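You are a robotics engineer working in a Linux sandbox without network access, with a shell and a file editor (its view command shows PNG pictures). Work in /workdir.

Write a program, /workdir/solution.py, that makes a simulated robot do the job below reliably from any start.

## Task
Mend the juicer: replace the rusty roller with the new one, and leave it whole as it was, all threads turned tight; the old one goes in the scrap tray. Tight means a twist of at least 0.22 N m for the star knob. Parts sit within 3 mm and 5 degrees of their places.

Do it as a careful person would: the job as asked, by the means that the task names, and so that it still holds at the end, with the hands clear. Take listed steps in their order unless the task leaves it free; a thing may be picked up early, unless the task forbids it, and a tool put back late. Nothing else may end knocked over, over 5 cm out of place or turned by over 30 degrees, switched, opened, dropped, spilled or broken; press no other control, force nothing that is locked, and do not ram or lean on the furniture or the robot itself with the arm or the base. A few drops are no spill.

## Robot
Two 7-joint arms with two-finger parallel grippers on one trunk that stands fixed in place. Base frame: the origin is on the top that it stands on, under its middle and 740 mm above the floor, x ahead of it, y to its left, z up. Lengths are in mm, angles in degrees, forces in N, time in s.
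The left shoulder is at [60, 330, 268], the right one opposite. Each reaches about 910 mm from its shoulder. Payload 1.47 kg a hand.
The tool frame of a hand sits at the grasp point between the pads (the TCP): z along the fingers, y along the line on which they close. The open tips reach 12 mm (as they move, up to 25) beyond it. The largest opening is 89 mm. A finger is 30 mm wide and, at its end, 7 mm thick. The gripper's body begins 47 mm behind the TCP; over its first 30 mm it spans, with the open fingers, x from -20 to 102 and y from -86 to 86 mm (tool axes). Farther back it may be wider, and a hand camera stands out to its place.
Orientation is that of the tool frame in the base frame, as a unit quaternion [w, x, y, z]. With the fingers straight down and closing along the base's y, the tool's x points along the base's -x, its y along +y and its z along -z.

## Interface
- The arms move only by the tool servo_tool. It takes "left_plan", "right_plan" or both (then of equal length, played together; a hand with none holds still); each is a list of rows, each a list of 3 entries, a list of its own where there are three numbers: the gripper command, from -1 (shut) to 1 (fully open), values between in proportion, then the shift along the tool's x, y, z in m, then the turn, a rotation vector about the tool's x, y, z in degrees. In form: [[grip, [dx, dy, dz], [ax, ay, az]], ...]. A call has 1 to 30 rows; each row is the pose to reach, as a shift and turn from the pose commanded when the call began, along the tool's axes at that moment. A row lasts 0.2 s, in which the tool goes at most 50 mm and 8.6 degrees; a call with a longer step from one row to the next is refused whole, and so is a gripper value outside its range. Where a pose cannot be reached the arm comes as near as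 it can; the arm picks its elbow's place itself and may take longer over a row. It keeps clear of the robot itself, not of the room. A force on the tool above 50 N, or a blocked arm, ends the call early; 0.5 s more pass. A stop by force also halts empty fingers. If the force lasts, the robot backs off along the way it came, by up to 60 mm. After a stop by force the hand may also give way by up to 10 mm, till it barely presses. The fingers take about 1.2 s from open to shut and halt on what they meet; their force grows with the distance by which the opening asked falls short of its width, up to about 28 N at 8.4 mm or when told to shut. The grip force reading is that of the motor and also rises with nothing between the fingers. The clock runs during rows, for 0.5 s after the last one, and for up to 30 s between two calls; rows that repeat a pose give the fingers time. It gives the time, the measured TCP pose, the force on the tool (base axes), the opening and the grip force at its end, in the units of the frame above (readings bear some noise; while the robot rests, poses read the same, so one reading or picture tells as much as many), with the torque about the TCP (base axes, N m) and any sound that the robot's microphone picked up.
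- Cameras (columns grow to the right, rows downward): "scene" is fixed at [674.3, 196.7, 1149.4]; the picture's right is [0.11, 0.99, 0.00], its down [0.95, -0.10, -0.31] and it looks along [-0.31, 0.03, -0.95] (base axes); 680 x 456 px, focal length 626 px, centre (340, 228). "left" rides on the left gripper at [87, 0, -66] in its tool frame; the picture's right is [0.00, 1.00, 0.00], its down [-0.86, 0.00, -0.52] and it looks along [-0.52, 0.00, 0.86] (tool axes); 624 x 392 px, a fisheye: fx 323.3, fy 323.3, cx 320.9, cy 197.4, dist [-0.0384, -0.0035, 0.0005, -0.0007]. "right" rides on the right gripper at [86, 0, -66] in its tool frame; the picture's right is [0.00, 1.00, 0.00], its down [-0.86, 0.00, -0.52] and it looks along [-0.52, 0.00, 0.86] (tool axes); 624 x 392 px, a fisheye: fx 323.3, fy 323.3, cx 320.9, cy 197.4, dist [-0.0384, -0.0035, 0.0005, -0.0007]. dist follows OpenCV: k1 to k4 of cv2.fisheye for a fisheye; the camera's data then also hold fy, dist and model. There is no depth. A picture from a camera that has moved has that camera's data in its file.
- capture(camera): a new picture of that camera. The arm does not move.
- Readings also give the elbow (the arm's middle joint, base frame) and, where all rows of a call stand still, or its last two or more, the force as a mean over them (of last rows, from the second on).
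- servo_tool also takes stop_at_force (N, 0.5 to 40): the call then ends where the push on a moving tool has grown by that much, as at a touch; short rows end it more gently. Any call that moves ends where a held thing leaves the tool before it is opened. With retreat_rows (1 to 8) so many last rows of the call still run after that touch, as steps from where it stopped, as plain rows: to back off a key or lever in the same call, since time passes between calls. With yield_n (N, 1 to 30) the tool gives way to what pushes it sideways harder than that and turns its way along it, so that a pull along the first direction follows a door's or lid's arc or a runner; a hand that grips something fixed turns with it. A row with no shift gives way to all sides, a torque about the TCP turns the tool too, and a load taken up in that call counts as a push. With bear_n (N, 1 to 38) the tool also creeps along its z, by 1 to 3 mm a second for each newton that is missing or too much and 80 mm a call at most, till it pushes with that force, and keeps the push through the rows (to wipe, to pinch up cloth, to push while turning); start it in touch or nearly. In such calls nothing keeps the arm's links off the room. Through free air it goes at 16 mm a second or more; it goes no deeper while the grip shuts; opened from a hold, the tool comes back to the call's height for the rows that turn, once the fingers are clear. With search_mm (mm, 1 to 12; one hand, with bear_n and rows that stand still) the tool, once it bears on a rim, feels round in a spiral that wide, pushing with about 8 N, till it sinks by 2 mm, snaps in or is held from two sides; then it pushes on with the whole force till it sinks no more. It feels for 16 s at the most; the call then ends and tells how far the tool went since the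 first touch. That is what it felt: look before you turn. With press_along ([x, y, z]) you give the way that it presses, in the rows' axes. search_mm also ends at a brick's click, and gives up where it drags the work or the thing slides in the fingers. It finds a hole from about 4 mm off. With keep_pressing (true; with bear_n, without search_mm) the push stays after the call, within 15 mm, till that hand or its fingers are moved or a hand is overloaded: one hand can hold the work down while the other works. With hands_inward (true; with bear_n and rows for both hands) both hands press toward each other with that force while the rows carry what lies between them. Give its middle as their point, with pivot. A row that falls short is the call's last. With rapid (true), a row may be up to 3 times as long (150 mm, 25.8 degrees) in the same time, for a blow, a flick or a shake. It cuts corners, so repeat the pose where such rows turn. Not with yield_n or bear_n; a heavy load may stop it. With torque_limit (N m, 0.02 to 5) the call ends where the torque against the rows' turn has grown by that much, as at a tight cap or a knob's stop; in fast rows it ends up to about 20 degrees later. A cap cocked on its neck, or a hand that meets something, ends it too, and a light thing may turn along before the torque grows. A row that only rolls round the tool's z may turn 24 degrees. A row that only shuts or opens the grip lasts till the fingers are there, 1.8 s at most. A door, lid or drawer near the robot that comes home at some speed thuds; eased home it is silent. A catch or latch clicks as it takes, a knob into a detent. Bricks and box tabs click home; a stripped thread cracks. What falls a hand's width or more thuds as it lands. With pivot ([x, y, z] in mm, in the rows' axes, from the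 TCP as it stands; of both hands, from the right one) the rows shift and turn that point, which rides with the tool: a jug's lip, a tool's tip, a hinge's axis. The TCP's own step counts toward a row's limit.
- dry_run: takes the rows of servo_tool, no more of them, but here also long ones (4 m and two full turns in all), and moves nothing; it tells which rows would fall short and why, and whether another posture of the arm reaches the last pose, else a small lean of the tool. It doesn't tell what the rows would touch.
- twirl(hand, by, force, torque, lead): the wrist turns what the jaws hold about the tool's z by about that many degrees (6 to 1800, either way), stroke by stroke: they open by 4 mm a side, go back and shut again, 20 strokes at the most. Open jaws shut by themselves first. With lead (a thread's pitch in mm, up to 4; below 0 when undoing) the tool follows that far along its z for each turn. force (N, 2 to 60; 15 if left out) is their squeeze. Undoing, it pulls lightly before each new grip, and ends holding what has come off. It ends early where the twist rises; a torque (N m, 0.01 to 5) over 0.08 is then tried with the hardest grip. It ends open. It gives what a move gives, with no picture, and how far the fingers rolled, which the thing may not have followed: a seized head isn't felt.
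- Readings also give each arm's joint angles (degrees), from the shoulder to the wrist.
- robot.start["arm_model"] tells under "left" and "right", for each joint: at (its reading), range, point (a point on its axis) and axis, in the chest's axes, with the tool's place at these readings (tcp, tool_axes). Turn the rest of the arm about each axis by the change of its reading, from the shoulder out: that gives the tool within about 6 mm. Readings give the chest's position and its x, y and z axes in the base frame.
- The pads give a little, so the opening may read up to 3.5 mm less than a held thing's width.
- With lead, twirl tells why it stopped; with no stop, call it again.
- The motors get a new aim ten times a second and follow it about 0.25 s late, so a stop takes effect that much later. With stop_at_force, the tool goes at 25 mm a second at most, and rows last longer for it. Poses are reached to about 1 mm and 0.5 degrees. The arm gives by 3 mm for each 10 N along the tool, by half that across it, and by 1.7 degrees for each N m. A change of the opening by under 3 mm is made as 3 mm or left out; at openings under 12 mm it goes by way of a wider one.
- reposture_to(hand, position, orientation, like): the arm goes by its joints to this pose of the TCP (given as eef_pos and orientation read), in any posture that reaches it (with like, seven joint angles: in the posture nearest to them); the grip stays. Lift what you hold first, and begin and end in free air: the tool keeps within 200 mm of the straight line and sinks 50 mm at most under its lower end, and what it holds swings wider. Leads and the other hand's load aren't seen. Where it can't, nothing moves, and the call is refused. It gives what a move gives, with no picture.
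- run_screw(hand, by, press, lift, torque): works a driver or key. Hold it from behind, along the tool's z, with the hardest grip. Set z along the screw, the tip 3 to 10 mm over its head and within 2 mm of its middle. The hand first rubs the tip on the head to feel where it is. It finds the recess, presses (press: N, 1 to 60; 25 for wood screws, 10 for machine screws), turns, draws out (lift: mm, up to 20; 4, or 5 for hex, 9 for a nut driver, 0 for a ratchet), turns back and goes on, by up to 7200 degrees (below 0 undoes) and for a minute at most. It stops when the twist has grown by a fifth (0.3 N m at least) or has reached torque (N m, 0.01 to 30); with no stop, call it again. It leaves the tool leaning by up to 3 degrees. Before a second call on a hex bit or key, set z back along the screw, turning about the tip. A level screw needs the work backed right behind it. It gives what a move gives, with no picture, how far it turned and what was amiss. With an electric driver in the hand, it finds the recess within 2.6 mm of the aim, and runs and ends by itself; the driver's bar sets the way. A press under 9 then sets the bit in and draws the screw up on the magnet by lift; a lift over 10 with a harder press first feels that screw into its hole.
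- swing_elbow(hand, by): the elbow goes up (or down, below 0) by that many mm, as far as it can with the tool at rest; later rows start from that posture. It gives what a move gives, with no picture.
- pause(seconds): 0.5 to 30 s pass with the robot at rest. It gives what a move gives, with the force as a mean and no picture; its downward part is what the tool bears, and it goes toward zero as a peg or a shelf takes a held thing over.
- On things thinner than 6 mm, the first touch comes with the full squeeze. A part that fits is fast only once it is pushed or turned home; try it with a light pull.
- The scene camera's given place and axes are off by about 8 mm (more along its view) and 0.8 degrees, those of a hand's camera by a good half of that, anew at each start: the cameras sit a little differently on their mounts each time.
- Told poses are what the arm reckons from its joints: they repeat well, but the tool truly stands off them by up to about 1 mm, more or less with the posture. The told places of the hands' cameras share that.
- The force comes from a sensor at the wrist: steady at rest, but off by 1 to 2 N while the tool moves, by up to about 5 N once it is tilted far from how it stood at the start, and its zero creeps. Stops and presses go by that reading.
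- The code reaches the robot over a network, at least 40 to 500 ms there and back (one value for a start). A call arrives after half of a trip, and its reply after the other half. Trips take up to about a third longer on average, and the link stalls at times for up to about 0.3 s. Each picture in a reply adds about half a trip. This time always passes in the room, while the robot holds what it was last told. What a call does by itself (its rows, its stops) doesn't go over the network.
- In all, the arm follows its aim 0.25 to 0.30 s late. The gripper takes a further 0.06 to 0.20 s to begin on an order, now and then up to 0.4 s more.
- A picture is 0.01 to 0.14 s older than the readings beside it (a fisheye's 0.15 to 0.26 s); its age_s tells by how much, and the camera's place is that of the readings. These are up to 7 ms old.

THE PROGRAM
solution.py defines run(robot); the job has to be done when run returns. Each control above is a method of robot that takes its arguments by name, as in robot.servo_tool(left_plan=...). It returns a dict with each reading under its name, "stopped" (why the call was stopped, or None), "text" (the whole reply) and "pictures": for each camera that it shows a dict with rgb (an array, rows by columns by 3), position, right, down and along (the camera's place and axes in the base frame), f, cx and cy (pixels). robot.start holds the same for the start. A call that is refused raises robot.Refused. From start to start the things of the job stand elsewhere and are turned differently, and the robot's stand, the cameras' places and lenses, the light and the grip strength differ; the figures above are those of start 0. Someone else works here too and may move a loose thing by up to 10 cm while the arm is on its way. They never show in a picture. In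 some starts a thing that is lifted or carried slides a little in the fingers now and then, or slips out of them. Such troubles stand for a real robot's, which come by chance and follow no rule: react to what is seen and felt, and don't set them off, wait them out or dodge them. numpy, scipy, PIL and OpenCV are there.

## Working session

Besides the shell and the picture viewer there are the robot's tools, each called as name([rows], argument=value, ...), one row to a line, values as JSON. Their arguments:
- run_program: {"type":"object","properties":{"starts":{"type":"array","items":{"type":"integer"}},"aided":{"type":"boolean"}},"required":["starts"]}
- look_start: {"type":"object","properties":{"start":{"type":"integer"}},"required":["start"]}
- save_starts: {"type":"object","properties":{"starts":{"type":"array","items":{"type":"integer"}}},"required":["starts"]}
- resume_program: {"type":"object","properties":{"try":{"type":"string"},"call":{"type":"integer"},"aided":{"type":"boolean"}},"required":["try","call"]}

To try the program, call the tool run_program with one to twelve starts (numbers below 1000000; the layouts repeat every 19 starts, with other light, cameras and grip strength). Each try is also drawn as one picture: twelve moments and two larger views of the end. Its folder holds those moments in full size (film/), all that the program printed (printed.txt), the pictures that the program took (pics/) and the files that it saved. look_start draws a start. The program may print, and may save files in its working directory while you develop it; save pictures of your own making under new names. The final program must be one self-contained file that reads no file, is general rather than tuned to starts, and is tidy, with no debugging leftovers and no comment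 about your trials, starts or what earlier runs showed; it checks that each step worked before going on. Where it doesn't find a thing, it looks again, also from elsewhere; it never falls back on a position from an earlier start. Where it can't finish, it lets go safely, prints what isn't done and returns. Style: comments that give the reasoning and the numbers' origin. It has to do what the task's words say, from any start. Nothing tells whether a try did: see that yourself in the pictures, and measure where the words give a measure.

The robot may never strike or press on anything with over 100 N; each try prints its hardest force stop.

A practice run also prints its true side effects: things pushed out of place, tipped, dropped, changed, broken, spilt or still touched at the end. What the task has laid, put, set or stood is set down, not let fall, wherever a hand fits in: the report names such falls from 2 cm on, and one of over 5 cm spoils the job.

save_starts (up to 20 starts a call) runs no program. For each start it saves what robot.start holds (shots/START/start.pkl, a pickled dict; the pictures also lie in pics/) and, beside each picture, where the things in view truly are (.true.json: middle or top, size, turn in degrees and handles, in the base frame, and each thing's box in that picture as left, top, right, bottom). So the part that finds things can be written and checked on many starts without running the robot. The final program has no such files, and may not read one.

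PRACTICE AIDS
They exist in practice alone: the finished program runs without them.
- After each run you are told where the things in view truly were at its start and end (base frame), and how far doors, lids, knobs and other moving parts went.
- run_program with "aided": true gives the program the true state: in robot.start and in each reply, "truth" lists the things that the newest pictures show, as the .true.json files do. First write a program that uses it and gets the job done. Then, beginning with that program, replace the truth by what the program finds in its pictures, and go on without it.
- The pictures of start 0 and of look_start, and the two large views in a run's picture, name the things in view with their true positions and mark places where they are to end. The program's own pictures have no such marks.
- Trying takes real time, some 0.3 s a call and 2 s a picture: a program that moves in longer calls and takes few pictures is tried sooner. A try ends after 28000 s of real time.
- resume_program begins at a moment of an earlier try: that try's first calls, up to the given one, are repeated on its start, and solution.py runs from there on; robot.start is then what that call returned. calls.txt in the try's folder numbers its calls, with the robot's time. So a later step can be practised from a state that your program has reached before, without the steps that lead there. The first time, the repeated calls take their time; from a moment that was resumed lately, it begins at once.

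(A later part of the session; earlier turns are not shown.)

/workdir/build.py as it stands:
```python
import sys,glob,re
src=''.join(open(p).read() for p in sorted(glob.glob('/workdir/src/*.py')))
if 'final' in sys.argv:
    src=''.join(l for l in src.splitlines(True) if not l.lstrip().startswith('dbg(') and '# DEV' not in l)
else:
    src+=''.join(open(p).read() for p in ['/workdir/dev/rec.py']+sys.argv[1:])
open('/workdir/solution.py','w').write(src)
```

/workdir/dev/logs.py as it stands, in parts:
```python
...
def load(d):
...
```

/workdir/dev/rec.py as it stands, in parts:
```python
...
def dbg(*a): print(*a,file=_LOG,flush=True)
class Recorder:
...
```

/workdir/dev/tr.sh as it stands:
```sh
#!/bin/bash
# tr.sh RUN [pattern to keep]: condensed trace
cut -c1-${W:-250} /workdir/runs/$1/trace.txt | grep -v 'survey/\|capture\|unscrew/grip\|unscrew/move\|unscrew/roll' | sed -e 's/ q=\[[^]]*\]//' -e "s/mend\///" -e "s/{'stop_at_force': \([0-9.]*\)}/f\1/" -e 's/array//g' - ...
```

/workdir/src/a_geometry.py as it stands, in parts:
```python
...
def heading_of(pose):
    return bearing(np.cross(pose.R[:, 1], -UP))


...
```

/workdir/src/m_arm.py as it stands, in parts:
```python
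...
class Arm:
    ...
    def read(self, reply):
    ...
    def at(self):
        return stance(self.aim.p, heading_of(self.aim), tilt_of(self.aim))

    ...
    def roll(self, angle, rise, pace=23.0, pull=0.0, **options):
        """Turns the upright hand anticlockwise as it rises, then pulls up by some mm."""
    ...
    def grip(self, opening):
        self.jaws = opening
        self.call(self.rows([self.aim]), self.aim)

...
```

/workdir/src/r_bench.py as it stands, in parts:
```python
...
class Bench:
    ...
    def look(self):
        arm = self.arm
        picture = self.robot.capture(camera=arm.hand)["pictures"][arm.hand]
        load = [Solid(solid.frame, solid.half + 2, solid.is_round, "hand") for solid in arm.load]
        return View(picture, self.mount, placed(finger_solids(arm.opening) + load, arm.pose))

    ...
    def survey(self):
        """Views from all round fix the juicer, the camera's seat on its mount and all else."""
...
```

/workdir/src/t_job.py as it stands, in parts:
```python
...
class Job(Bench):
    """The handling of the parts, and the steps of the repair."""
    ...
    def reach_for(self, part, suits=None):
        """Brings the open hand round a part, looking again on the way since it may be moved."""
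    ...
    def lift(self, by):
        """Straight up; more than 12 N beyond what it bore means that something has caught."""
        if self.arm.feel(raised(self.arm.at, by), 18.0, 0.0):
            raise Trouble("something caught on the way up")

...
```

```bash
cd /workdir && cat > dev/e6.py <<'E'

def run(robot):
    robot=Recorder(robot); job=Job(robot); job.survey(); arm=job.arm
    def ky(k):
        job.look(); t=min([t for t in robot.truth if t['name']=='star knob'],key=lambda t:np.linalg.norm(t['centre']-k.home.p)); return t['yaw'],t['foot_top_z']
    def tq(tag,k,n=6):
        T=[];F=[]
        for _ in range(n):
            arm.read(robot._r.pause(seconds=0.5)); T.append(arm.torque);F.append(arm.force)
        T=np.array(T)
        dbg('TQ',tag,'aim',round(arm.at[3],1),'h',round(heading_of(arm.pose),1),'knob',ky(k),'Tz',T[:,2],'mean',T[:,2].mean().round(2),'sdxy',T[:,:2].std(0),'F',np.mean(F,0))
    k=job.knobs[0]; job.reach_for(k); tq('open',k,2)
    arm.grip(0.0); tq('shut',k)
    for i in range(3): arm.roll(4,0.0); tq('loosen',k,4)
    arm.roll(60,0.15); tq('loose',k)
    arm.roll(-40,-0.1); tq('back',k)
    for i in range(16): arm.roll(-5,0.0); tq('tighten',k)
    arm.grip(48); tq('open',k,2); job.lift(55)
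    k=job.knobs[1]; job.reach_for(k); tq('open',k,2)
    def tw(**kw):
        r=robot.twirl(hand=arm.hand,**kw); arm.read(r); arm.aim=arm.pose; dbg('TW',kw,[l for l in r['text'].split('\n') if not l.startswith(('left','right','chest'))],ky(k))
    tw(by=-200,force=28,lead=-1.0)
    tw(by=400,force=15,lead=1.0,torque=0.35)
    tw(by=90,force=28,lead=1.0,torque=0.35)
    tw(by=90,force=28,lead=1.0,torque=0.5)
    arm.jaws=48; arm.grip(48); job.lift(55); job.look()
E
python3 build.py dev/e6.py
```

```text
(no output)
```

run_program(starts=[1,4], aided=true)

```text
start 1: the program ran to its end; ended at 425 s after 234 calls; force stops 0; side effects: none; picture: runs/015_start1/film.png
truly, at the start (base frame, mm): roller middle [247.0, 281.0, 82.0], turned -135.0 degrees; roller middle [-17.0, 216.0, 62.0], turned -91.0 degrees; roller middle [259.0, 235.0, 82.0], turned -135.0 degrees; green cheek plate middle [245.0, 250.0, 145.0], turned -135.0 degrees; star knob middle [300.0, 314.0, 145.0], turned -135.0 degrees; star knob middle [181.0, 195.0, 145.0], turned -135.0 degrees; rusty roller middle [214.0, 248.0, 82.0], turned -135.0 degrees; cane scrap top [438.0, 424.0, 4.0], turned -135.0 degrees; leaflet middle [492.0, 93.0, 133.0], turned -140.0 degrees; scrap tray middle [438.0, 424.0, 18.0], turned -135.0 degrees
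truly, at the end (base frame, mm): roller middle [247.0, 281.0, 82.0], turned -135.0 degrees; roller middle [-17.0, 216.0, 62.0], turned -91.0 degrees; roller middle [259.0, 235.0, 82.0], turned -135.0 degrees; green cheek plate middle [245.0, 250.0, 145.0], turned -135.0 degrees; star knob middle [300.0, 314.0, 145.0], turned -162.0 degrees; star knob middle [181.0, 195.0, 145.0], turned -154.0 degrees; rusty roller middle [214.0, 248.0, 82.0], turned -135.0 degrees; cane scrap top [438.0, 424.0, 4.0], turned -135.0 degrees; leaflet middle [492.0, 93.0, 133.0], turned -140.0 degrees; scrap tray middle [438.0, 424.0, 18.0], turned -135.0 degrees

start 4: the program ran to its end; ended at 366 s after 234 calls; force stops 0; side effects: none; picture: runs/015_start4/film.png
truly, at the start (base frame, mm): roller middle [285.0, -318.0, 82.0], turned -45.0 degrees; roller middle [478.0, -310.0, 62.0], turned -65.0 degrees; roller middle [330.0, -306.0, 82.0], turned -45.0 degrees; green cheek plate middle [316.0, -321.0, 145.0], turned -45.0 degrees; star knob middle [252.0, -266.0, 145.0], turned -45.0 degrees; star knob middle [370.0, -385.0, 145.0], turned -45.0 degrees; rusty roller middle [318.0, -352.0, 82.0], turned -45.0 degrees; cane scrap top [141.0, -127.0, 4.0], turned -45.0 degrees; leaflet middle [625.0, -125.0, 133.0], turned -54.0 degrees; scrap tray middle [141.0, -127.0, 18.0], turned -45.0 degrees
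truly, at the end (base frame, mm): roller middle [285.0, -318.0, 82.0], turned -45.0 degrees; roller middle [478.0, -310.0, 62.0], turned -65.0 degrees; roller middle [330.0, -306.0, 82.0], turned -45.0 degrees; green cheek plate middle [316.0, -321.0, 145.0], turned -45.0 degrees; star knob middle [252.0, -266.0, 145.0], turned -72.0 degrees; star knob middle [370.0, -385.0, 145.0], turned -72.0 degrees; rusty roller middle [318.0, -352.0, 82.0], turned -45.0 degrees; cane scrap top [141.0, -127.0, 4.0], turned -45.0 degrees; leaflet middle [625.0, -125.0, 133.0], turned -54.0 degrees; scrap tray middle [141.0, -127.0, 18.0], turned -45.0 degrees
```

```bash
cd /workdir; for s in 1 4; do echo == $s; grep -E '^(TQ|TW)|SOUND' runs/015_start$s/trace.txt | cut -c1-330 | sed 's/array//g' | tr -s ' '; done
```

```text
== 1
TQ open aim -3.8 h -3.9 knob (-135.0, [131.0, 159.0]) Tz [-0.01 -0.01] mean -0.01 sdxy [0.01 0.01] F [0.17 0.29 0.29]
TQ shut aim -3.8 h -3.8 knob (-135.0, [131.0, 159.0]) Tz [ 0.14 -0.14 0.15 -0.12 -0.07 -0.14] mean -0.03 sdxy [0.16 0.12] F [-0.56 -3.32 0.88]
TQ loosen aim 0.2 h 0.3 knob (-130.0, [131.0, 159.0]) Tz [ 0.06 0.06 -0.09 -0.09] mean -0.02 sdxy [0.09 0.11] F [-0.23 -4.02 0.95]
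TQ loosen aim 4.2 h 4.2 knob (-126.0, [131.0, 159.0]) Tz [-0.01 -0.05 0.04 -0.07] mean -0.02 sdxy [0.33 0.15] F [-0.43 -4.74 0.85]
TQ loosen aim 8.2 h 8.1 knob (-122.0, [131.0, 159.0]) Tz [ 0.03 -0.04 0.02 0.03] mean 0.01 sdxy [0.37 0.16] F [-0.38 -4.61 0.87]
TQ loose aim 68.2 h 68.2 knob (-61.0, [131.0, 159.0]) Tz [-0.05 0.03 -0.01 0.03 0.01 -0.02] mean -0.0 sdxy [0.14 0.37] F [ 1.17 -8.85 0.86]
TQ back aim 28.2 h 28.6 knob (-99.0, [131.0, 159.0]) Tz [-0.05 0. 0.02 -0.04 -0.05 0.02] mean -0.02 sdxy [0.31 0.24] F [ 4.22 -6.04 0.34]
TQ tighten aim 23.2 h 23.5 knob (-103.0, [131.0, 159.0]) Tz [ 0.03 -0.04 -0.02 0.03 -0.04 0.02] mean -0.0 sdxy [0.28 0.2 ] F [ 3.99 -6.41 0.29]
TQ tighten aim 18.2 h 18.4 knob (-108.0, [131.0, 159.0]) Tz [ 0.03 -0.04 -0.01 0.02 -0.03 0.01] mean -0.0 sdxy [0.3 0.21] F [ 3.79 -6.2 0.3 ]
TQ tighten aim 13.2 h 13.3 knob (-112.0, [131.0, 159.0]) Tz [ 0.02 0. 0.03 -0.05 0.01 0.03] mean 0.01 sdxy [0.29 0.19] F [ 2.4 -6.24 0.53]
TQ tighten aim 8.2 h 8.1 knob (-117.0, [131.0, 159.0]) Tz [-0.05 0.01 0. -0.03 -0.03 0.01] mean -0.02 sdxy [0.29 0.18] F [ 3.57 -6.46 0.42]
TQ tighten aim 3.2 h 3.4 knob (-122.0, [131.0, 159.0]) Tz [ 0.01 0.02 -0.04 -0.04 0.01 -0.02] mean -0.01 sdxy [0.33 0.14] F [ 2.59 -5.38 0.32]
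TQ tighten aim -1.8 h -1.9 knob (-127.0, [131.0, 159.0]) Tz [-0.01 0.01 -0.05 -0.05 -0.05 0.01] mean -0.02 sdxy [0.22 0.14] F [ 3.9 -6.57 0.45]
TQ tighten aim -6.8 h -6.5 knob (-131.0, [131.0, 159.0]) Tz [ 0.06 -0.09 -0.01 0. 0.07 0.04] mean 0.01 sdxy [0.26 0.13] F [ 2.58 -5.46 0.42]
TQ tighten aim -11.8 h -11.8 knob (-136.0, [131.0, 159.0]) Tz [-0.16 0.13 0.09 -0.1 0.12 0.16] mean 0.04 sdxy [0.2 0.13] F [ 2.47 -6.31 0.5 ]
TQ tighten aim -16.8 h -16.6 knob (-141.0, [131.0, 159.0]) Tz [ 0.2 -0.22 0.06 0.2 0.25 0.24] mean 0.12 sdxy [0.29 0.15] F [ 2.44 -5.24 0.5 ]
TQ tighten aim -21.8 h -21.6 knob (-145.0, [131.0, 159.0]) Tz [ 0.14 -0.16 0.36 -0.09 -0.1 -0.03] mean 0.02 sdxy [0.35 0.14] F [ 0.08 -4.76 0.39]
TQ tighten aim -26.8 h -26.7 knob (-150.0, [131.0, 159.0]) Tz [ 0.28 0.42 0.3 0.47 -0.29 0.26] mean 0.24 sdxy [0.29 0.12] F [-0.77 -4.62 0.67]
TQ tighten aim -31.8 h -31.5 knob (-155.0, [131.0, 159.0]) Tz [ 0.25 -0.19 -0.17 0.05 -0.25 0.44] mean 0.02 sdxy [0.32 0.17] F [ 0.62 -4.8 0.15]
TQ tighten aim -36.8 h -36.4 knob (-158.0, [131.0, 159.0]) Tz [ 0.53 -0.18 0.4 0.34 -0.05 -0.22] mean 0.14 sdxy [0.31 0.16] F [ 2.38 -5.58 0.37]
TQ tighten aim -41.8 h -41.2 knob (-161.0, [131.0, 159.0]) Tz [0.64 0.08 0.02 0.46 0.06 0.27] mean 0.26 sdxy [0.37 0.24] F [0.91 0.06 0.25]
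TQ tighten aim -46.8 h -46.7 knob (-162.0, [131.0, 159.0]) Tz [ 0.49 0.48 -0.02 0.19 0.41 0.48] mean 0.34 sdxy [0.25 0.15] F [0.55 0.56 0.32]
TQ tighten aim -51.8 h -51.6 knob (-162.0, [131.0, 159.0]) Tz [ 0.49 0.14 -0.16 0.4 0.34 -0.35] mean 0.14 sdxy [0.22 0.15] F [0.05 1.36 0.2 ]
TQ open aim -51.8 h -51.7 knob (-162.0, [131.0, 159.0]) Tz [-0.01 -0.01] mean -0.01 sdxy [0. 0.01] F [-0.01 0.17 0.36]
TQ open aim -48.1 h -48.2 knob (-135.0, [131.0, 159.0]) Tz [ 0. -0.01] mean -0.0 sdxy [0. 0.01] F [0.15 0.26 0.33]
TW {'by': -200, 'force': 28, 'lead': -1.0} ['t: 362.8', 'fingers rolled: -200.0', 'strokes: 3'] (66.0, [131.0, 159.0])
TW {'by': 400, 'force': 15, 'lead': 1.0, 'torque': 0.35} ['t: 390.3', 'fingers rolled: 195.0', 'strokes: 4', 'stopped: the twist at the wrist rose to the torque asked for'] (-146.0, [131.0, 159.0])
TW {'by': 90, 'force': 28, 'lead': 1.0, 'torque': 0.35} ['t: 404.4', 'fingers rolled: 1.0', 'strokes: 2', 'stopped: the twist at the wrist rose to the torque asked for'] (-153.0, [131.0, 159.0])
TW {'by': 90, 'force': 28, 'lead': 1.0, 'torque': 0.5} ['t: 418.3', 'fingers rolled: 0.0', 'strokes: 2', 'stopped: the twist at the wrist rose to the torque asked for'] (-154.0, [131.0, 159.0])
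== 4
TQ open aim 18.5 h 18.5 knob (-45.0, [131.0, 159.0]) Tz [-0.01 0. ] mean -0.0 sdxy [0.02 0.02] F [ 0.15 -0.03 -0.01]
TQ shut aim 18.5 h 18.4 knob (-45.0, [131.0, 159.0]) Tz [ 0.14 -0.09 -0.12 0.01 0.03 -0.12] mean -0.02 sdxy [0.12 0.14] F [ 0.53 -1.62 0.7 ]
TQ loosen aim 22.5 h 22.3 knob (-41.0, [131.0, 159.0]) Tz [ 0. -0.06 -0.04 -0.05] mean -0.04 sdxy [0.22 0.08] F [-0.05 0.08 0.6 ]
TQ loosen aim 26.5 h 26.3 knob (-36.0, [131.0, 159.0]) Tz [ 0.03 -0.04 0.01 0.02] mean 0.0 sdxy [0.05 0.17] F [-0.41 0.36 0.43]
TQ loosen aim 30.5 h 30.4 knob (-32.0, [131.0, 159.0]) Tz [-0.03 0.04 0.01 0.03] mean 0.01 sdxy [0.05 0.2 ] F [-0.32 0.32 0.41]
TQ loose aim 90.5 h 90.4 knob (29.0, [131.0, 159.0]) Tz [ 0.01 -0.03 -0.01 -0.04 -0.04 -0.02] mean -0.02 sdxy [0.14 0.28] F [-4.77 -1.12 0.56]
TQ back aim 50.5 h 50.6 knob (-10.0, [131.0, 159.0]) Tz [ 0.02 -0.02 -0.03 0. -0.03 -0.03] mean -0.02 sdxy [0.02 0.25] F [ 0.97 -0.28 -0.07]
TQ tighten aim 45.5 h 45.6 knob (-15.0, [131.0, 159.0]) Tz [-0.04 -0.01 0.03 -0.05 0.03 -0.04] mean -0.01 sdxy [0.03 0.22] F [ 0.81 0.2 -0.12]
TQ tighten aim 40.5 h 40.6 knob (-19.0, [131.0, 159.0]) Tz [-0.03 0. -0.04 -0.05 0.03 0.01] mean -0.01 sdxy [0.05 0.17] F [ 0.79 0.2 -0.12]
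TQ tighten aim 35.5 h 35.5 knob (-24.0, [131.0, 159.0]) Tz [-0.04 0.03 0.02 0.02 -0.03 0.01] mean 0.0 sdxy [0.06 0.13] F [ 0.43 -0.17 0.38]
TQ tighten aim 30.5 h 30.4 knob (-28.0, [131.0, 159.0]) Tz [ 0.02 0. 0.04 -0.04 0.02 -0.01] mean 0.0 sdxy [0.04 0.14] F [ 0.34 0.32 -1.29]
TQ tighten aim 25.5 h 25.4 knob (-33.0, [131.0, 159.0]) Tz [ 0.03 0. -0.03 0.03 0.02 0.05] mean 0.02 sdxy [0.03 0.15] F [ 0.72 0.53 -0.66]
TQ tighten aim 20.5 h 20.7 knob (-37.0, [131.0, 159.0]) Tz [ 0.05 -0.01 0.03 -0.02 -0.03 -0.04] mean -0.0 sdxy [0.04 0.16] F [ 0.85 0.31 -0.62]
TQ tighten aim 15.5 h 15.7 knob (-42.0, [131.0, 159.0]) Tz [ 0.1 -0.09 0.09 0.09 -0.09 0.01] mean 0.02 sdxy [0.37 0.21] F [0.41 0.08 0.02]
TQ tighten aim 10.5 h 10.4 knob (-47.0, [131.0, 159.0]) Tz [ 0.08 0.17 0.17 0.17 -0.16 -0.1 ] mean 0.06 sdxy [0.32 0.19] F [0.32 0.19 0.03]
TQ tighten aim 5.5 h 5.3 knob (-52.0, [131.0, 159.0]) Tz [-0.21 -0.2 -0.23 -0.24 0.27 0.24] mean -0.06 sdxy [0.21 0.14] F [ 1.09 -3.79 0.01]
TQ tighten aim 0.5 h 0.3 knob (-56.0, [131.0, 159.0]) Tz [ 0.24 0.05 -0.1 -0.01 0.12 -0.06] mean 0.04 sdxy [0.14 0.22] F [ 1.45 -4.16 0.13]
TQ tighten aim -4.5 h -4.5 knob (-60.0, [131.0, 159.0]) Tz [0.3 0.07 0.02 0.23 0.22 0.18] mean 0.17 sdxy [0.16 0.18] F [ 1.72 -3.68 -0.05]
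TQ tighten aim -9.5 h -9.5 knob (-64.0, [131.0, 159.0]) Tz [ 0.29 0.24 0.19 0.23 0.13 -0.09] mean 0.16 sdxy [0.2 0.23] F [ 1.18 -4.26 -0.07]
TQ tighten aim -14.5 h -14.4 knob (-68.0, [131.0, 159.0]) Tz [0.08 0.29 0.03 0.15 0.22 0.23] mean 0.17 sdxy [0.23 0.23] F [ 1.51 -3.51 -0.1 ]
TQ tighten aim -19.5 h -19.0 knob (-71.0, [131.0, 159.0]) Tz [ 0.23 0.14 0.02 0. -0.01 0.08] mean 0.08 sdxy [0.14 0.14] F [ 1.42 -4.43 0.16]
TQ tighten aim -24.5 h -24.5 knob (-71.0, [131.0, 159.0]) Tz [ 0.05 0.35 -0.03 0.03 -0.08 0.17] mean 0.08 sdxy [0.26 0.24] F [ 1.36 -3.31 -0.01]
TQ tighten aim -29.5 h -29.4 knob (-72.0, [131.0, 159.0]) Tz [ 0.26 0.26 -0.14 0.13 -0.16 0.07] mean 0.07 sdxy [0.22 0.27] F [ 0.27 -3.36 -0.06]
TQ open aim -29.5 h -29.5 knob (-72.0, [131.0, 159.0]) Tz [0. 0.01] mean 0.0 sdxy [0. 0.01] F [-0.15 0.17 0.05]
TQ open aim -9.9 h -9.8 knob (-45.0, [131.0, 159.0]) Tz [-0.01 0. ] mean -0.0 sdxy [0. 0.01] F [-0.15 0.29 -0.01]
TW {'by': -200, 'force': 28, 'lead': -1.0} ['t: 315.7', 'fingers rolled: -200.0', 'strokes: 2'] (155.0, [131.0, 159.0])
TW {'by': 400, 'force': 15, 'lead': 1.0, 'torque': 0.35} ['t: 333.6', 'fingers rolled: 210.0', 'strokes: 3', 'stopped: the twist at the wrist rose to the torque asked for'] (-63.0, [131.0, 159.0])
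TW {'by': 90, 'force': 28, 'lead': 1.0, 'torque': 0.35} ['t: 347.2', 'fingers rolled: 1.0', 'strokes: 2', 'stopped: the twist at the wrist rose to the torque asked for'] (-71.0, [131.0, 159.0])
TW {'by': 90, 'force': 28, 'lead': 1.0, 'torque': 0.5} ['t: 360.6', 'fingers rolled: 0.0', 'strokes: 2', 'stopped: the twist at the wrist rose to the torque asked for'] (-72.0, [131.0, 159.0])
```

```bash
cd /workdir && for s in 0 3; do echo ==== $s; W=220 dev/tr.sh 014_start$s | tail -32; done
```

```text
==== 0
in hand park cheek plate [ 0.33 -0.01 0.07] [-0.1 0.05 0.03] 0.91 foot [0.37 0.08 0.06]
 truth in tool [-0.32 1.17 27.2 ] tilt 0 est [ 0.08 0.46 26.62] axis [-0. -0.01 -1. ]
 #146 t=340.9 lift_plate/park/feel l n=20 f4.0 p=[283.8 -43.8 80.8] h=45.0 ti=-0.1 F=[-0.2 -0.1 -3.8] T=[ 0.02 -0.03 0. ] op=14.0 gf=27.6
 #147 t=343.9 lift_plate/park/feel l n=14 f4.0 p=[284.2 -44.7 49.3] h=45.0 ti=-0.1 F=[-0.4 0.6 -2.1] T=[ 0.12 -0.13 0.05] op=14.0 gf=27.7 STOP stopped in row 11 
 #148 t=345.2 lift_plate/park/let_go/grip l n=1 p=[284.3 -44.7 49.3] h=45.0 ti=-0.1 F=[ 0.26 -0.14 -0.22] T=[0.04 0.06 0. ] op=35.2 gf=0.0
 #149 t=348.6 lift_plate/park/lift/feel l n=13 f18.0 p=[284.1 -44.1 104. ] h=45.0 ti=-0.1 F=[ 0.25 -0.37 0.24] T=[ 0.06 0.06 -0.01] op=35.6 gf=0.1
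locate cheek plate 1 [0.88, 0.88, 0.04] (([-280.34, -180. , 0. ]), ([0., 0., 1.]), -0.1) 0.5
 #152 t=352.8 scrap/reach_for/travel/move l n=13 p=[387.2 283.5 193.9] h=15.1 ti=-0.4 F=[ 0.6 -0.3 0.3] T=[ 0.04 0.07 -0.01] op=55.7 gf=0.0
locate rusty roller 1 [0.97] (([ 23.62, -13.49, 82.07]), ([0., 0., 1.]), -45.0) 0.2
 #154 t=356.0 scrap/reach_for/feel l n=10 f5.0 p=[385.8 282.6 154.9] h=15.1 ti=0.3 F=[ 0.21 -0.07 0.42] T=[ 0.03 -0.01 0. ] op=55.7 gf=0.0
locate rusty roller 1 [0.99] (([ 23.53, -13.35, 82.16]), ([0., 0., 1.]), -45.0) 0.2
 #156 t=359.1 scrap/reach_for/feel l n=10 f5.0 p=[386.1 282.7 114.7] h=15.1 ti=0.1 F=[-0.02 -0.13 0.31] T=[ 0.06 -0.02 0. ] op=55.2 gf=0.1
 #157 t=361.2 scrap/close_on/grip l n=1 p=[386.2 282.8 114.8] h=15.1 ti=0.3 F=[ 0.03 -0.02 0.49] T=[-0.03 -0.11 0.04] op=43.7 gf=28.0
grip rusty roller [-0.44 0.06 32.64] [ 0. -0. -1.]
in hand gripped rusty roller [ 0.08 0.05 -0.87] [-0.08 0.33 -0. ] 0.99 foot [ 0.64 0.19 -0.87]
 truth in tool [ 0.68 0.13 32.8 ] tilt 0 est [-0.16 0.16 31.77] axis [-0. -0. -1.]
 #159 t=366.4 scrap/lift/feel l n=20 f18.0 p=[386.4 282.9 215. ] h=15.1 ti=0.3 F=[ 0.2 -0.1 -5.1] T=[0. 0.02 0. ] op=43.7 gf=28.1
 #160 t=369.0 scrap/lift/feel l n=9 f18.0 p=[386.1 282.8 250.1] h=15.1 ti=0.3 F=[ 0.04 -0.41 -4.73] T=[ 0.04 -0.01 -0.01] op=43.7 gf=28.4
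 #162 t=373.3 lay_in_tray/look_down_on/travel/move l n=20 p=[232.3 70.2 269.8] h=-66.5 ti=-0.1 F=[ 0.1 -0.4 0.2] T=[ 0.07 0. -0.01] op=20.0 gf=1.1 STOP 17
TROUBLE the thing slipped out of the fingers ['run', 'mend', 'scrap', 'lay_in_tray', 'look_down_on', 'travel', 'move', 'play', 'call']
 #163 t=377.1 dbg_after r n=0 {'seconds': 3} p=[ 549.7 -330.1 356.5] h=179.9 ti=-0.1 F=[ 0.58 0.25 -0.06] T=[-0.04 0.09 0. ] op=88.8 gf=0.0
 #164 t=380.6 dbg_after/feel l n=14 f10 p=[232.3 70.4 330. ] h=-66.4 ti=-0.1 F=[ 0.05 -0.09 0.28] T=[ 0.01 -0.03 0. ] op=0.0 gf=21.0
 #167 t=383.0 dbg_after/look_down_on/travel/move l n=5 p=[245.8 49.5 299.8] h=-56.5 ti=-0.2 F=[ 0.1 -0.1 0.2] T=[0.02 0. 0. ] op=0.0 gf=20.8
 #170 t=386.1 dbg_after/look_down_on/travel/move l n=9 p=[256.2 62.9 300. ] h=-16.4 ti=0.1 F=[ 0. -0.3 0.7] T=[ 0.04 -0.02 -0.01] op=0.0 gf=20.8
 end roller [-22. -14. 82.] 0
 end roller [293. -34. 62.] 0
 end roller [ 0. 27. 82.] 0
 end green cheek plate [-280. -180. 22.] 0
 end star knob [ -80. -143. 14.] 0
 end star knob [ 80. -142. 14.] 0
 end rusty roller [-300. -54. 22.] 90
 end scrap tray [-258. 26. 18.] 0
==== 3
 #137 t=319.7 lift_plate/park/feel l n=14 f4.0 p=[248.3 -9. 49.5] h=45.2 ti=0.1 F=[-0.6 -0.5 -3.4] T=[ 0.03 -0.09 0.01] op=14.1 gf=27.2 STOP stopped in row 11 (
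 #138 t=321.2 lift_plate/park/let_go/grip l n=1 p=[248.5 -9.4 49.6] h=45.2 ti=0.1 F=[-0.63 -0.41 -0.68] T=[ 0.08 -0.09 0.01] op=35.3 gf=0.0
 #139 t=324.5 lift_plate/park/lift/feel l n=13 f18.0 p=[249.2 -9.6 104.7] h=45.2 ti=0.1 F=[-0.68 -0.7 0.12] T=[ 0.11 -0.13 0.01] op=35.3 gf=0.0
locate cheek plate 1 [0.91, 0.07, 0.05] (([-280.92, -179.1 , 0. ]), ([0., 0., 1.]), 0.1) 0.8
 #142 t=328.4 scrap/reach_for/travel/move l n=13 p=[352.3 318.3 195.1] h=14.9 ti=0.0 F=[-0.7 -0.6 -0.1] T=[ 0.08 -0.1 -0.01] op=56.5 gf=0.1
locate rusty roller 1 [0.99] (([ 23.56, -13.61, 82.08]), ([0., 0., 1.]), -45.0) 0.1
 #144 t=331.3 scrap/reach_for/feel l n=10 f5.0 p=[351.3 317. 154.9] h=15.1 ti=-0.1 F=[-0.69 -0.96 -0.32] T=[ 0.14 -0.08 0.01] op=56.5 gf=0.1
locate rusty roller 1 [0.98] (([ 23.35, -13.39, 82.13]), ([0., 0., 1.]), -45.0) 0.3
 #146 t=334.2 scrap/reach_for/feel l n=10 f5.0 p=[351.1 316.9 114.7] h=15.1 ti=-0.1 F=[-0.45 -0.69 -0.03] T=[ 0.11 -0.1 0.01] op=56.5 gf=0.0
 #147 t=336.3 scrap/close_on/grip l n=1 p=[351. 317.3 114.8] h=15.1 ti=-0.1 F=[-0.59 -0.1 0.22] T=[ 0.08 -0.08 0.02] op=43.7 gf=28.2
grip rusty roller [ 0.1 -0.6 32.67] [-0. 0. -1.]
in hand gripped rusty roller [ 0.1 0.34 -0.89] [-0.38 0.42 0. ] 0.98 foot [ 0.79 0.97 -0.89]
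 truth in tool [ 0.96 0.49 32.8 ] tilt 0 est [ 0.44 -0.04 31.78] axis [-0.01 -0. -1. ]
 #149 t=341.2 scrap/lift/feel l n=20 f18.0 p=[350.1 317.2 215.2] h=15.1 ti=-0.1 F=[-1.1 -0.7 -5.1] T=[ 0.12 -0.15 0. ] op=43.7 gf=27.5
 #150 t=343.7 scrap/lift/feel l n=9 f18.0 p=[350.8 317.5 249.8] h=15.1 ti=-0.1 F=[-0.75 -1.19 -5.08] T=[ 0.18 -0.1 -0.01] op=43.7 gf=27.9
 #152 t=347.4 lay_in_tray/look_down_on/travel/move l n=14 p=[136.7 101.6 269.8] h=-71.0 ti=-0.2 F=[-0.6 -0.8 -5.4] T=[ 0.12 -0.09 0.01] op=43.7 gf=27.4
locate scrap tray 1 [0.57, 0.59, 0.53, 0.33] (([-259.17, 25.21, 0. ]), ([0., 0., 1.]), 0.2) 4.3
in hand tray rusty roller [ 0.07 -0.22 0.56] [ 0.29 0.28 -0. ] 1.0 foot [ 0.53 -0.7 0.56]
 truth in tool [-0.15 -0.35 32.8 ] tilt 1 est [ 0.67 -0.42 32.34] axis [-0.01 0. -1. ]
TROUBLE the scrap tray is out of reach ['run', 'mend', 'scrap', 'lay_in_tray']
 #155 t=352.2 dbg_after r n=0 {'seconds': 3} p=[ 378.9 -415.2 329.9] h=-45.0 ti=-0.1 F=[ 0.34 -0.36 0.1 ] T=[0.03 0.07 0.01] op=0.0 gf=22.4
 #156 t=355.7 dbg_after/feel l n=14 f10 p=[137.5 102.1 330.1] h=-70.9 ti=-0.1 F=[-0.61 -0.72 -4.99] T=[ 0.14 -0.09 0.01] op=43.7 gf=27.8
 #159 t=357.6 dbg_after/look_down_on/travel/move l n=4 p=[145.5 78. 299.8] h=-71.4 ti=-0.1 F=[-0.4 -0.7 -4.7] T=[ 0.12 -0.06 0.01] op=43.7 gf=27.5
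 #162 t=360.5 dbg_after/look_down_on/travel/move l n=9 p=[159. 89.6 299.8] h=-31.2 ti=0.1 F=[-0.7 -1.1 -5. ] T=[ 0.17 -0.1 0. ] op=43.7 gf=27.3
 end roller [-23. -13. 82.] 0
 end roller [-20. 187. 62.] 0
 end roller [ 0. 27. 82.] 0
 end green cheek plate [-281. -173. 22.] 0
 end star knob [ -80. -141. 14.] 0
 end star knob [ 79. -141. 14.] 0
 end rusty roller [-274. -40. 267.] 1
 end scrap tray [-260. 20. 18.] 0
```

```bash
cd /workdir && for s in 6 10 14; do echo ==== $s; W=220 dev/tr.sh 014_start$s | tail -30; done
```

```text
==== 6
locate cheek plate 1 [0.84] (([ -0.34, 0.05, 123. ]), ([0., 0., 1.]), -0.1) 0.7
 #128 t=287.1 lift_plate/reach_for/feel r n=8 f5.0 p=[ 314.5 -322. 171.5] h=-44.8 ti=-0.2 F=[0.17 0.09 0.56] T=[-0.02 -0.01 -0.02] op=36.3 gf=0.2
 #129 t=288.5 lift_plate/close_on/grip r n=1 p=[ 315. -321.7 171.8] h=-44.8 ti=-0.2 F=[0.86 0.91 0.65] T=[-0.06 -0.03 -0.03] op=14.0 gf=28.3
grip cheek plate [-0.26 6.8 48.77] [-0. -0. -1.]
in hand gripped cheek plate [-0.16 0.42 0.48] [-0.23 -0.01 -0.3 ] 0.9 foot [-0.13 0.62 0.45]
 truth in tool [-0.38 -0.37 26.8 ] tilt 1 est [-0.49 0.72 27.28] axis [-0. -0.01 -1. ]
 #131 t=291.0 lift_plate/lift/feel r n=9 f18.0 p=[ 314.6 -322. 206.6] h=-44.8 ti=-0.2 F=[ 0.06 0.29 -3.76] T=[-0.03 0. -0.02] op=14.0 gf=28.1
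 #133 t=296.6 lift_plate/park/travel/move r n=20 p=[301.6 116. 186.4] h=-45.1 ti=-0.2 F=[-0.3 0.3 -3.6] T=[-0.05 -0.05 -0.02] op=14.0 gf=27.4
 #134 t=297.6 lift_plate/park/travel/move r n=2 p=[301.6 116.1 180.2] h=-45.1 ti=-0.2 F=[ 0.3 0.3 -3.6] T=[-0.05 0.02 -0.02] op=14.0 gf=28.4
in hand park cheek plate [-0.1 0.11 0.21] [ 0.26 -0.01 -0.03] 0.92 foot [-0.1 -0.11 0.25]
 truth in tool [-0.27 -0.84 26.2 ] tilt 1 est [-0.59 0.71 27.5 ] axis [-0. -0. -1.]
 #136 t=302.3 lift_plate/park/feel r n=20 f4.0 p=[300.8 117.1 81.3] h=-45.1 ti=-0.2 F=[-0.1 0.4 -3.5] T=[-0.06 -0.01 -0.02] op=14.0 gf=27.9
 #137 t=305.3 lift_plate/park/feel r n=14 f4.0 p=[300.8 117. 48.1] h=-45.2 ti=-0.3 F=[ 0.1 0.5 -2.6] T=[ 0. -0.08 -0.01] op=14.0 gf=28.2 STOP stopped in row 12
 #138 t=306.5 lift_plate/park/let_go/grip r n=1 p=[300.8 117. 48.1] h=-45.2 ti=-0.3 F=[-0.09 0.02 0. ] T=[-0.01 -0.02 -0.01] op=35.2 gf=0.1
 #139 t=309.6 lift_plate/park/lift/feel r n=13 f18.0 p=[300.7 116.6 103.4] h=-45.2 ti=-0.3 F=[-0.31 0.31 0.49] T=[-0.04 -0.03 -0.03] op=35.2 gf=0.1
locate cheek plate 1 [0.77, 0.39, 0.78] (([-319.82, 299.43, 0. ]), ([0., 0., 1.]), -0.2) 0.8
 #141 t=311.9 scrap/close_on/grip r n=1 p=[300.8 116.5 103.3] h=-45.2 ti=-0.2 F=[-0.24 0.31 0.38] T=[-0.04 -0.04 -0.03] op=0.0 gf=20.5
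 #142 t=313.5 scrap/close_on/grip r n=1 p=[300.8 116.5 103.2] h=-45.2 ti=-0.2 F=[-0.27 0.31 0.41] T=[-0.04 -0.05 -0.03] op=55.7 gf=0.0
TROUBLE the fingers did not shut on the rusty roller ['run', 'mend', 'scrap', 'close_on']
 #143 t=317.0 dbg_after r n=0 {'seconds': 3} p=[300.8 116.5 103.2] h=-45.2 ti=-0.2 F=[-0.28 0.28 0.39] T=[-0.05 -0.05 -0.02] op=55.7 gf=0.1
 #144 t=320.4 dbg_after/feel r n=14 f10 p=[300.7 116.8 163.6] h=-45.2 ti=-0.2 F=[0.08 0.24 0.62] T=[-0.07 0.01 -0.02] op=55.7 gf=0.1
 end roller [-24. -13. 82.] 0
 end roller [ 233. -112. 62.] 0
 end roller [-0. 28. 82.] 0
 end green cheek plate [-320. 308. 22.] 0
 end star knob [-179. 161. 14.] 0
 end star knob [ 61. -139. 14.] 0
 end rusty roller [ 24. -13. 82.] 0
 end scrap tray [-261. 22. 18.] 0
 end leaflet [ 87. 339. 133.] 0
==== 10
 truth in tool [-0.68 -0.49 14.8 ] tilt 0 est [-0.22 0.33 14.39] axis [ 0.01 0. -1. ]
 #119 t=293.5 unscrew/park/feel r n=20 f4.0 p=[ 338.8 -552.4 60.3] h=-38.3 ti=0.1 F=[-0.3 0.4 -0.4] T=[-0.06 -0.04 -0.01] op=33.7 gf=27.8
 #120 t=296.4 unscrew/park/feel r n=14 f4.0 p=[ 338.7 -552.6 29. ] h=-38.3 ti=0.1 F=[-0.3 0.4 0.8] T=[-0.02 -0.02 0. ] op=33.7 gf=28.1 STOP stopped in row 11 
 #121 t=297.8 unscrew/park/let_go/grip r n=1 p=[ 338.6 -552.6 28.9] h=-38.9 ti=0.1 F=[-0.21 0.19 0.4 ] T=[-0.02 -0.02 0. ] op=48.5 gf=0.0
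 #122 t=301.1 unscrew/park/lift/feel r n=13 f18.0 p=[ 338.9 -552.6 83.8] h=-38.8 ti=0.1 F=[-0.35 0.23 0.11] T=[-0.01 -0.04 -0.01] op=48.5 gf=0.1
locate star knob 1 [0.87, 0.88] (([ 179.42, -141.05, 0. ]), ([0., 0., 1.]), 80.2) 0.4
 #125 t=305.1 lift_plate/reach_for/travel/move r n=12 p=[ 315.6 -320.3 225.9] h=-45.5 ti=0.0 F=[ 0. 0.2 -0.1] T=[-0.03 0. -0.01] op=36.3 gf=0.2
locate cheek plate 1 [0.85] (([ -0.28, -0.07, 123. ]), ([0., 0., 1.]), -0.0) 0.3
 #127 t=307.9 lift_plate/reach_for/feel r n=8 f5.0 p=[ 315.9 -320.9 198.8] h=-45.5 ti=0.0 F=[-0.13 0.1 0.35] T=[-0.02 -0.02 -0.01] op=36.3 gf=0.1
locate cheek plate 1 [0.86] (([ -0.54, 0.04, 123. ]), ([0., 0., 1.]), -0.1) 0.3
 #129 t=310.7 lift_plate/reach_for/feel r n=8 f5.0 p=[ 316.1 -320.2 171.6] h=-45.5 ti=0.0 F=[-0.27 0.17 0.17] T=[-0.02 -0.03 -0.01] op=36.3 gf=0.0
 #130 t=312.4 lift_plate/close_on/grip r n=1 p=[ 316.2 -320.2 171.7] h=-45.0 ti=0.0 F=[-0.28 0.22 0.37] T=[-0.01 -0.03 0. ] op=14.1 gf=28.1
grip cheek plate [-0.4 7.65 48.71] [ 0. 0. -1.]
in hand gripped cheek plate [-0.09 -0.34 -0.19] [-0.27 0.06 -0.07] 0.88 foot [-0.03 -0.11 -0.23]
 truth in tool [ 0.4 0.66 26.7 ] tilt 0 est [-0.44 0.98 26.5 ] axis [-0. -0. -1.]
 #132 t=315.4 lift_plate/lift/feel r n=9 f18.0 p=[ 315.6 -320.2 206. ] h=-45.0 ti=0.0 F=[-0.17 0.15 -3.89] T=[ 0. 0.01 -0.01] op=14.1 gf=27.4
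TROUBLE there is no room to put the cheek plate down ['run', 'mend', 'lift_plate', 'park']
 #133 t=332.4 dbg_after r n=0 {'seconds': 3} p=[ 315.6 -320.2 206. ] h=-45.0 ti=0.0 F=[-0.22 0.15 -4. ] T=[-0.01 -0.01 -0.01] op=14.1 gf=27.8
 #134 t=336.0 dbg_after/feel r n=14 f10 p=[ 315.6 -320.3 266.1] h=-45.0 ti=0.0 F=[-0.19 0.12 -3.79] T=[-0.02 -0.01 -0.01] op=14.1 gf=27.6
 #137 t=339.2 dbg_after/look_down_on/travel/move r n=9 p=[ 341.1 -318.5 299.7] h=2.2 ti=-0.0 F=[-0.1 0.5 -4.1] T=[-0.06 -0.01 -0.02] op=14.1 gf=28.1
 #140 t=342.1 dbg_after/look_down_on/travel/move r n=8 p=[ 334.2 -303.3 299.1] h=41.9 ti=0.0 F=[-0.2 0.1 -4. ] T=[-0.01 -0.01 -0.01] op=14.1 gf=28.0
 end roller [-24. -13. 82.] 0
 end roller [340. -65. 62.] 0
 end roller [-0. 28. 82.] 0
 end green cheek plate [ 2. 33. 272.] 0
 end star knob [ 60. -140. 14.] 0
 end star knob [ 180. -140. 14.] 0
 end rusty roller [ 24. -13. 82.] 0
 end leaflet [-38. 294. 133.] 0
 end scrap tray [-261. 20. 18.] 0
==== 14
 truth in tool [-0.35 -0.03 27.2 ] tilt 0 est [-0.18 0.46 26.54] axis [ 0. -0. -1.]
 #200 t=483.1 refit_plate/insert/feel r n=14 f7.0 p=[ 315.8 -320.3 171.9] h=-45.0 ti=0.3 F=[ 0.2 0.8 -3.3] T=[-0.16 0.01 -0.01] op=14.0 gf=27.9 STOP stopped in r
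depth [ 0.42 -0.33 0.3 ]
 #201 t=484.6 refit_plate/let_go/grip r n=1 p=[ 315.8 -320.3 171.8] h=-45.0 ti=0.3 F=[ 0.22 0.63 -0.6 ] T=[-0.11 0.05 0. ] op=36.4 gf=0.1
 #202 t=488.1 refit_plate/lift/feel r n=13 f18.0 p=[ 315.5 -320.5 226.7] h=-45.0 ti=0.3 F=[ 0.39 0.63 -0.27] T=[-0.1 0.06 -0.01] op=36.4 gf=0.1
locate cheek plate 1 [0.83] (([ -0.05, -0.21, 123. ]), ([0., 0., 1.]), 0.1) 0.5
 #205 t=493.1 screw_on/reach_for/travel/move r n=15 p=[ 394.5 -213.4 85.1] h=19.3 ti=0.0 F=[ 0.4 0.7 -0.2] T=[-0.12 0.06 0. ] op=48.4 gf=0.1
locate star knob 1 [0.71, 0.69] (([-19.49, 138.84, 0. ]), ([0., 0., 1.]), 50.5) 0.2
 #207 t=496.4 screw_on/reach_for/feel r n=8 f5.0 p=[ 395.1 -213.2 57.2] h=19.3 ti=0.0 F=[0.5 0.6 0. ] T=[-0.09 0.08 0. ] op=48.4 gf=0.0
locate star knob 1 [0.0] (([-19.49, 138.84, 0. ]), ([0., 0., 1.]), 50.5) 0.0
 #209 t=499.6 screw_on/reach_for/feel r n=8 f15.0 p=[ 395.4 -213.1 84.8] h=19.3 ti=0.0 F=[ 0.36 0.67 -0.26] T=[-0.11 0.04 0. ] op=48.4 gf=0.0
 #211 t=503.2 seek/look_down_on/travel/move r n=12 p=[ 419. -222.8 299.8] h=-20.9 ti=-0.2 F=[ 0.2 0.9 -0.2] T=[-0.14 0.03 0. ] op=48.4 gf=0.1
 #214 t=507.9 seek/look_down_on/travel/move r n=14 p=[ 407.3 -191.8 299.9] h=59.3 ti=-0.1 F=[0.5 0.5 0. ] T=[-0.07 0.06 0. ] op=48.4 gf=0.1
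locate star knob 2 [0.85, 0.84] (([65.7 , 99.19, 0. ]), ([0., 0., 1.]), -2.2) None
 #216 t=510.9 screw_on/close_on/grip r n=1 p=[ 407.3 -191.8 299.9] h=59.2 ti=-0.1 F=[0.44 0.44 0.01] T=[-0.07 0.06 0. ] op=0.0 gf=22.6
 #217 t=512.7 screw_on/close_on/grip r n=1 p=[ 407.3 -191.8 299.8] h=59.2 ti=-0.1 F=[0.47 0.42 0.01] T=[-0.07 0.06 -0.01] op=48.4 gf=0.0
TROUBLE the fingers did not shut on the star knob ['run', 'mend', 'screw_on', 'close_on']
 #218 t=516.6 dbg_after r n=0 {'seconds': 3} p=[ 407.3 -191.8 299.8] h=59.2 ti=-0.1 F=[0.51 0.45 0.03] T=[-0.06 0.06 0. ] op=48.4 gf=0.0
 #219 t=520.3 dbg_after/feel r n=14 f10 p=[ 407.4 -191.7 360. ] h=59.2 ti=-0.1 F=[ 0.42 0.52 -0.13] T=[-0.07 0.06 -0.01] op=48.4 gf=0.0
 #222 t=524.0 dbg_after/look_down_on/travel/move r n=9 p=[ 430.8 -182.3 300. ] h=21.7 ti=-0.2 F=[0.3 0.7 0.1] T=[-0.11 0.04 0. ] op=48.4 gf=0.1
 #225 t=527.5 dbg_after/look_down_on/travel/move r n=8 p=[ 419.5 -169.9 300.7] h=61.6 ti=0.4 F=[ 0.5 0.7 -0.1] T=[-0.11 0.06 0. ] op=48.4 gf=0.0
 end roller [-24. -13. 82.] 0
 end roller [ 24. -14. 82.] 0
 end roller [-0. 28. 82.] 0
 end green cheek plate [ 0. 7. 145.] 0
 end star knob [ 66. 100. 14.] 0
 end star knob [ 160. -140. 14.] 0
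 end rusty roller [-253. 18. 26.] 90
 end leaflet [-39. 329. 133.] 0
 end scrap tray [-260. 20. 18.] 0
```

```bash
cd /workdir && grep -E '#(131|133|134|139|141|144) |dry|^juicer|^locate (leaf|scrap|block|new)' runs/014_start6/trace.txt | cut -c1-330; cat dev/fake.py; sed -n 1,40p tmp/c2.py; python3 - <<'E'
import pickle
s=pickle.load(open('/workdir/shots/0/start.pkl','rb'))
print(s['arm_model']['right'])
E
ls shots
```

```text
juicer [ 310.25 -326.31    0.  ] -44.93511292687996 0.7344201945832237 8 [-12.77   0.9   -6.85] [-0.19  0.44  0.2 ] coarse off [-11.88  10.27   0.  ]
locate leaflet 8 [0.87, 0.12, 0.87, 0.13] (array([113.14, 246.03,   0.  ]), array([0., 0., 1.]), 16.4) None
locate scrap tray 8 [0.46, 0.34, 0.33] (array([-260.4 ,   18.63,    0.  ]), array([0., 0., 1.]), -0.1) None
locate block 8 [0.78] (array([220.03,  20.1 ,   0.  ]), array([0., 0., 1.]), -0.4) None
locate new roller 8 [0.75, 0.75, 0.07, 0.06, 0.18, 0.13, 0.08, 0.0] (array([ 234.01, -113.57,   62.86]), array([0., 0., 1.]), 44.9) None
  #131 t=291.0 mend/lift_plate/lift/feel r n=9 {'stop_at_force': 18.0} p=[ 314.6 -322.   206.6] h=-44.8 ti=-0.2 F=[ 0.06  0.29 -3.76] T=[-0.03  0.   -0.02] op=14.0 gf=28.1 q=[-15 -46  14 157  11  68  36]
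  #133 t=296.6 lift_plate/park/travel/move r n=20  p=[301.6 116.  186.4] h=-45.1 ti=-0.2 F=[-0.3  0.3 -3.6] T=[-0.05 -0.05 -0.02] op=14.0 gf=27.4 q=[-56 -23 110 112  25  62  89]
  #134 t=297.6 lift_plate/park/travel/move r n=2  p=[301.6 116.1 180.2] h=-45.1 ti=-0.2 F=[ 0.3  0.3 -3.6] T=[-0.05  0.02 -0.02] op=14.0 gf=28.4 q=[-56 -24 111 112  26  61  88]
  #139 t=309.6 lift_plate/park/lift/feel r n=13 {'stop_at_force': 18.0} p=[300.7 116.6 103.4] h=-45.2 ti=-0.3 F=[-0.31  0.31  0.49] T=[-0.04 -0.03 -0.03] op=35.2 gf=0.1 q=[-62 -32 118 116  35  53  82]
  #141 t=311.9 mend/scrap/close_on/grip r n=1  p=[300.8 116.5 103.3] h=-45.2 ti=-0.2 F=[-0.24  0.31  0.38] T=[-0.04 -0.04 -0.03] op=0.0 gf=20.5 q=[-62 -32 118 116  36  53  82]
  #144 t=320.4 dbg_after/feel r n=14 {'stop_at_force': 10} p=[300.7 116.8 163.6] h=-45.2 ti=-0.2 F=[0.08 0.24 0.62] T=[-0.07  0.01 -0.02] op=55.7 gf=0.1 q=[-57 -26 112 113  28  60  87]
"""kinematic stand-in for the robot, to test planning offline"""
import pickle,sys,numpy as np
sys.path.insert(0,'/workdir'); sys.path.insert(0,'/workdir/tmp')
import solution as S
from scipy.spatial.transform import Rotation
from lay import things
class Fake:
    class Refused(Exception): pass
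    def __init__(s,i):
        s.start=pickle.load(open(f'/workdir/shots/{i}/start.pkl','rb')); s.start['truth']=things(i); s.state=dict(s.start); s.state.pop('pictures'); s.state['stopped']=None; s.state['text']=''
        s.K={h:S.Linkage(s.start['arm_model'][h],S.Frame(s.start['chest position'],np.array(s.start['chest axes']).T)) for h in('left','right')}
    def servo_tool(s,**k):
        h='left' if 'left_plan' in k else 'right'; st=s.state
        w,x,y,z=st[h+'_orientation']; P=S.Frame(st[h+'_eef_pos'],Rotation.from_quat([x,y,z,w]).as_matrix()); q=np.array(st[h+'_joint angles'],float)
        rows=k[h+'_plan']; assert 1<=len(rows)<=30; pd=np.zeros(3); pr=np.zeros(3); Q=P
        for g,d,r in rows:
            d=np.array(d)*1000; r=np.array(r)
            assert np.linalg.norm(d-pd)<=50.01,(d,pd)
            N=P.nudged(np.r_[d,r]); tv=S.turn_vector(Q.R.T@N.R)
            assert np.linalg.norm(tv)<=8.6 or (np.linalg.norm(tv[:2])<1e-3 and abs(tv[2])<=24),tv
            pd,pr=d,r; Q=N
            q2=s.K[h].follow(q,Q); assert q2 is not None,'unreachable'; q=q2
        x,y,z,w=Rotation.from_matrix(Q.R).as_quat()
        st.update({h+'_eef_pos':Q.p,h+'_orientation':[w,x,y,z],h+'_joint angles':q,h+'_opening':(g+1)*44.5,'t':st['t']+0.2*len(rows)+0.9})
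        return dict(st)
    def swing_elbow(s,**k): return dict(s.state)
    def dry_run(s,**k): return dict(text='every row is in reach',stopped=None)
    def capture(s,**k): return dict(text='',stopped=None,pictures={})
if __name__=='__main__':
    for i in sys.argv[1:]:
        print('=====',i); S.run(Fake(int(i)))
exec(open('/workdir/dev/vt.py').read())
import pickle,os
os.chdir('/workdir')
cal=pickle.load(open('/workdir/tmp/cal.pkl','rb'))
WHOLE=BED+placed(PLATE+PLATE_MARKS,Frame((0,0,PLATE_SEAT)))
EXTRA=FITTINGS+[s for x,y in STUDS for s in placed(KNOB,Frame((x,y,KNOB_SEAT)))]+[s for x,y in BUSHES for s in placed(roller(),Frame((x,y,ROLLER_SEAT)))]
def rollerF(t): return Frame(t['centre'],turn(UP,t['yaw'])@turn((1,0,0),t['tilt']))
cols=[post(60,y,r_,z,'white') for y in(330,-330) for r_,z in((64,(0,10)),(50,(0,200)),(60,(170,330)))]
def setup(d,tags=('survey','near')):
    st,S=shots(d); M=Frame(*cal[d][2:]); J=Frame(*cal[d][:2])
    T=st['truth']+[t for s in S for t in s[5]]
    V=[mkview(s,M) for s in S if s[1] in tags]
    lf=[x for x in T if x['name']=='leaflet'][0]; L=upright(np.array(lf['centre'])*(1,1,0),lf['yaw'])*Frame((0,-96.5,0))
    r=rollerF([x for x in T if x['name']=='roller' and abs(x['centre'][2]-82)>3][0])
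    scen=placed(ROOM+WHOLE+EXTRA,J)+MAST+cols
    return J,V,L,r,scen
if __name__=='__main__':
  for d in RUNS:
    J,V,L,r,scen=setup(d); t0=time.time()
    area=(J,(-500,500),(-320,500)); s=d[4:]
    for F in search(V,'blue',(180,110),20,area,scen)[:1]:
        Q,sh=fit(V,TRAY,F,(15,15,0,0,0,8),scen); s+=f' tray {J.local(F.p)[:2].round()}->{J.local(Q.p)[:2].round(1)} {wrap(Q.yaw-J.yaw):.0f} {sh:.2f}'
    scen+=placed(TRAY,Q)
    for F in search(V,'grey',(420,50),45,area,scen)[:1]:
        if F.local(J.p)[1]>0: F=F*upright((0,0,0),180)
        F=F
        Q,sh=fit(V,LEAFLET,F,(40,30,0,0,0,6),scen,(24,16,12,8,5,3,2)); s+=f' leaf {L.local(F.p)[:2].round()} {wrap(F.yaw-L.yaw):.0f}->{L.local(Q.p)[:2].round(1)} {wrap(Q.yaw-L.yaw):.0f} {sh:.2f}'
    scen+=placed(LEAFLET,Q)
    for F in search(V,'rust',(60,60),26,area,scen)[:2]:
        Q,sh=fit(V,BLOCK,F,(10,10,0,0,0,8),scen); s+=f' block {J.local(F.p)[:2].round()}->{J.local(Q.p)[:2].round(1)} {wrap(Q.yaw-J.yaw):.0f} {sh:.2f}'
    print(s,f'{time.time()-t0:.1f}')
{'at': [-66.56, 49.75, 107.85, 88.93, -48.53, 104.17, -145.56], 'range': [[-175.0, 175.0], [-116.0, 118.0], [-175.0, 175.0], [-3.0, 181.0], [-175.0, 175.0], [-95.0, 178.0], [-175.0, 175.0]], 'point': [[60.0, -330.0, 0.0], [60.0, -330.0, 0.0], [149.0, -535.2, 189.4], [190.7, -505.7, 201.6], [487.1, -373.4, 335.6], [487.1, -373.4, 335.6], [549.9, -330.4, 238.7]], 'axis': [[0.0, 0.0, 1.0], [0.9175, 0.3978, 0.0], [0.3036, -0.7002, 0.6462], [-0.5259, 0.4423, 0.7265], [0.8, 0.5472, 0.246], [-0.5646, 0.8254, 0.0004], [0.0009, 0.0011, -1.0]], 'slides': [False, False, False, False, False, False, False], 'tcp': [550.0, -330.2, 88.9], 'tool_axes': [[-1.0, 0.0011, -0.0009], [0.0011, 1.0, 0.0011], [0.0009, 0.0011, -1.0]]}
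0
1
10
11
12
13
14
15
16
17
18
19
2
23
24
26
27
28
3
36
4
43
5
6
62
7
8
9
```

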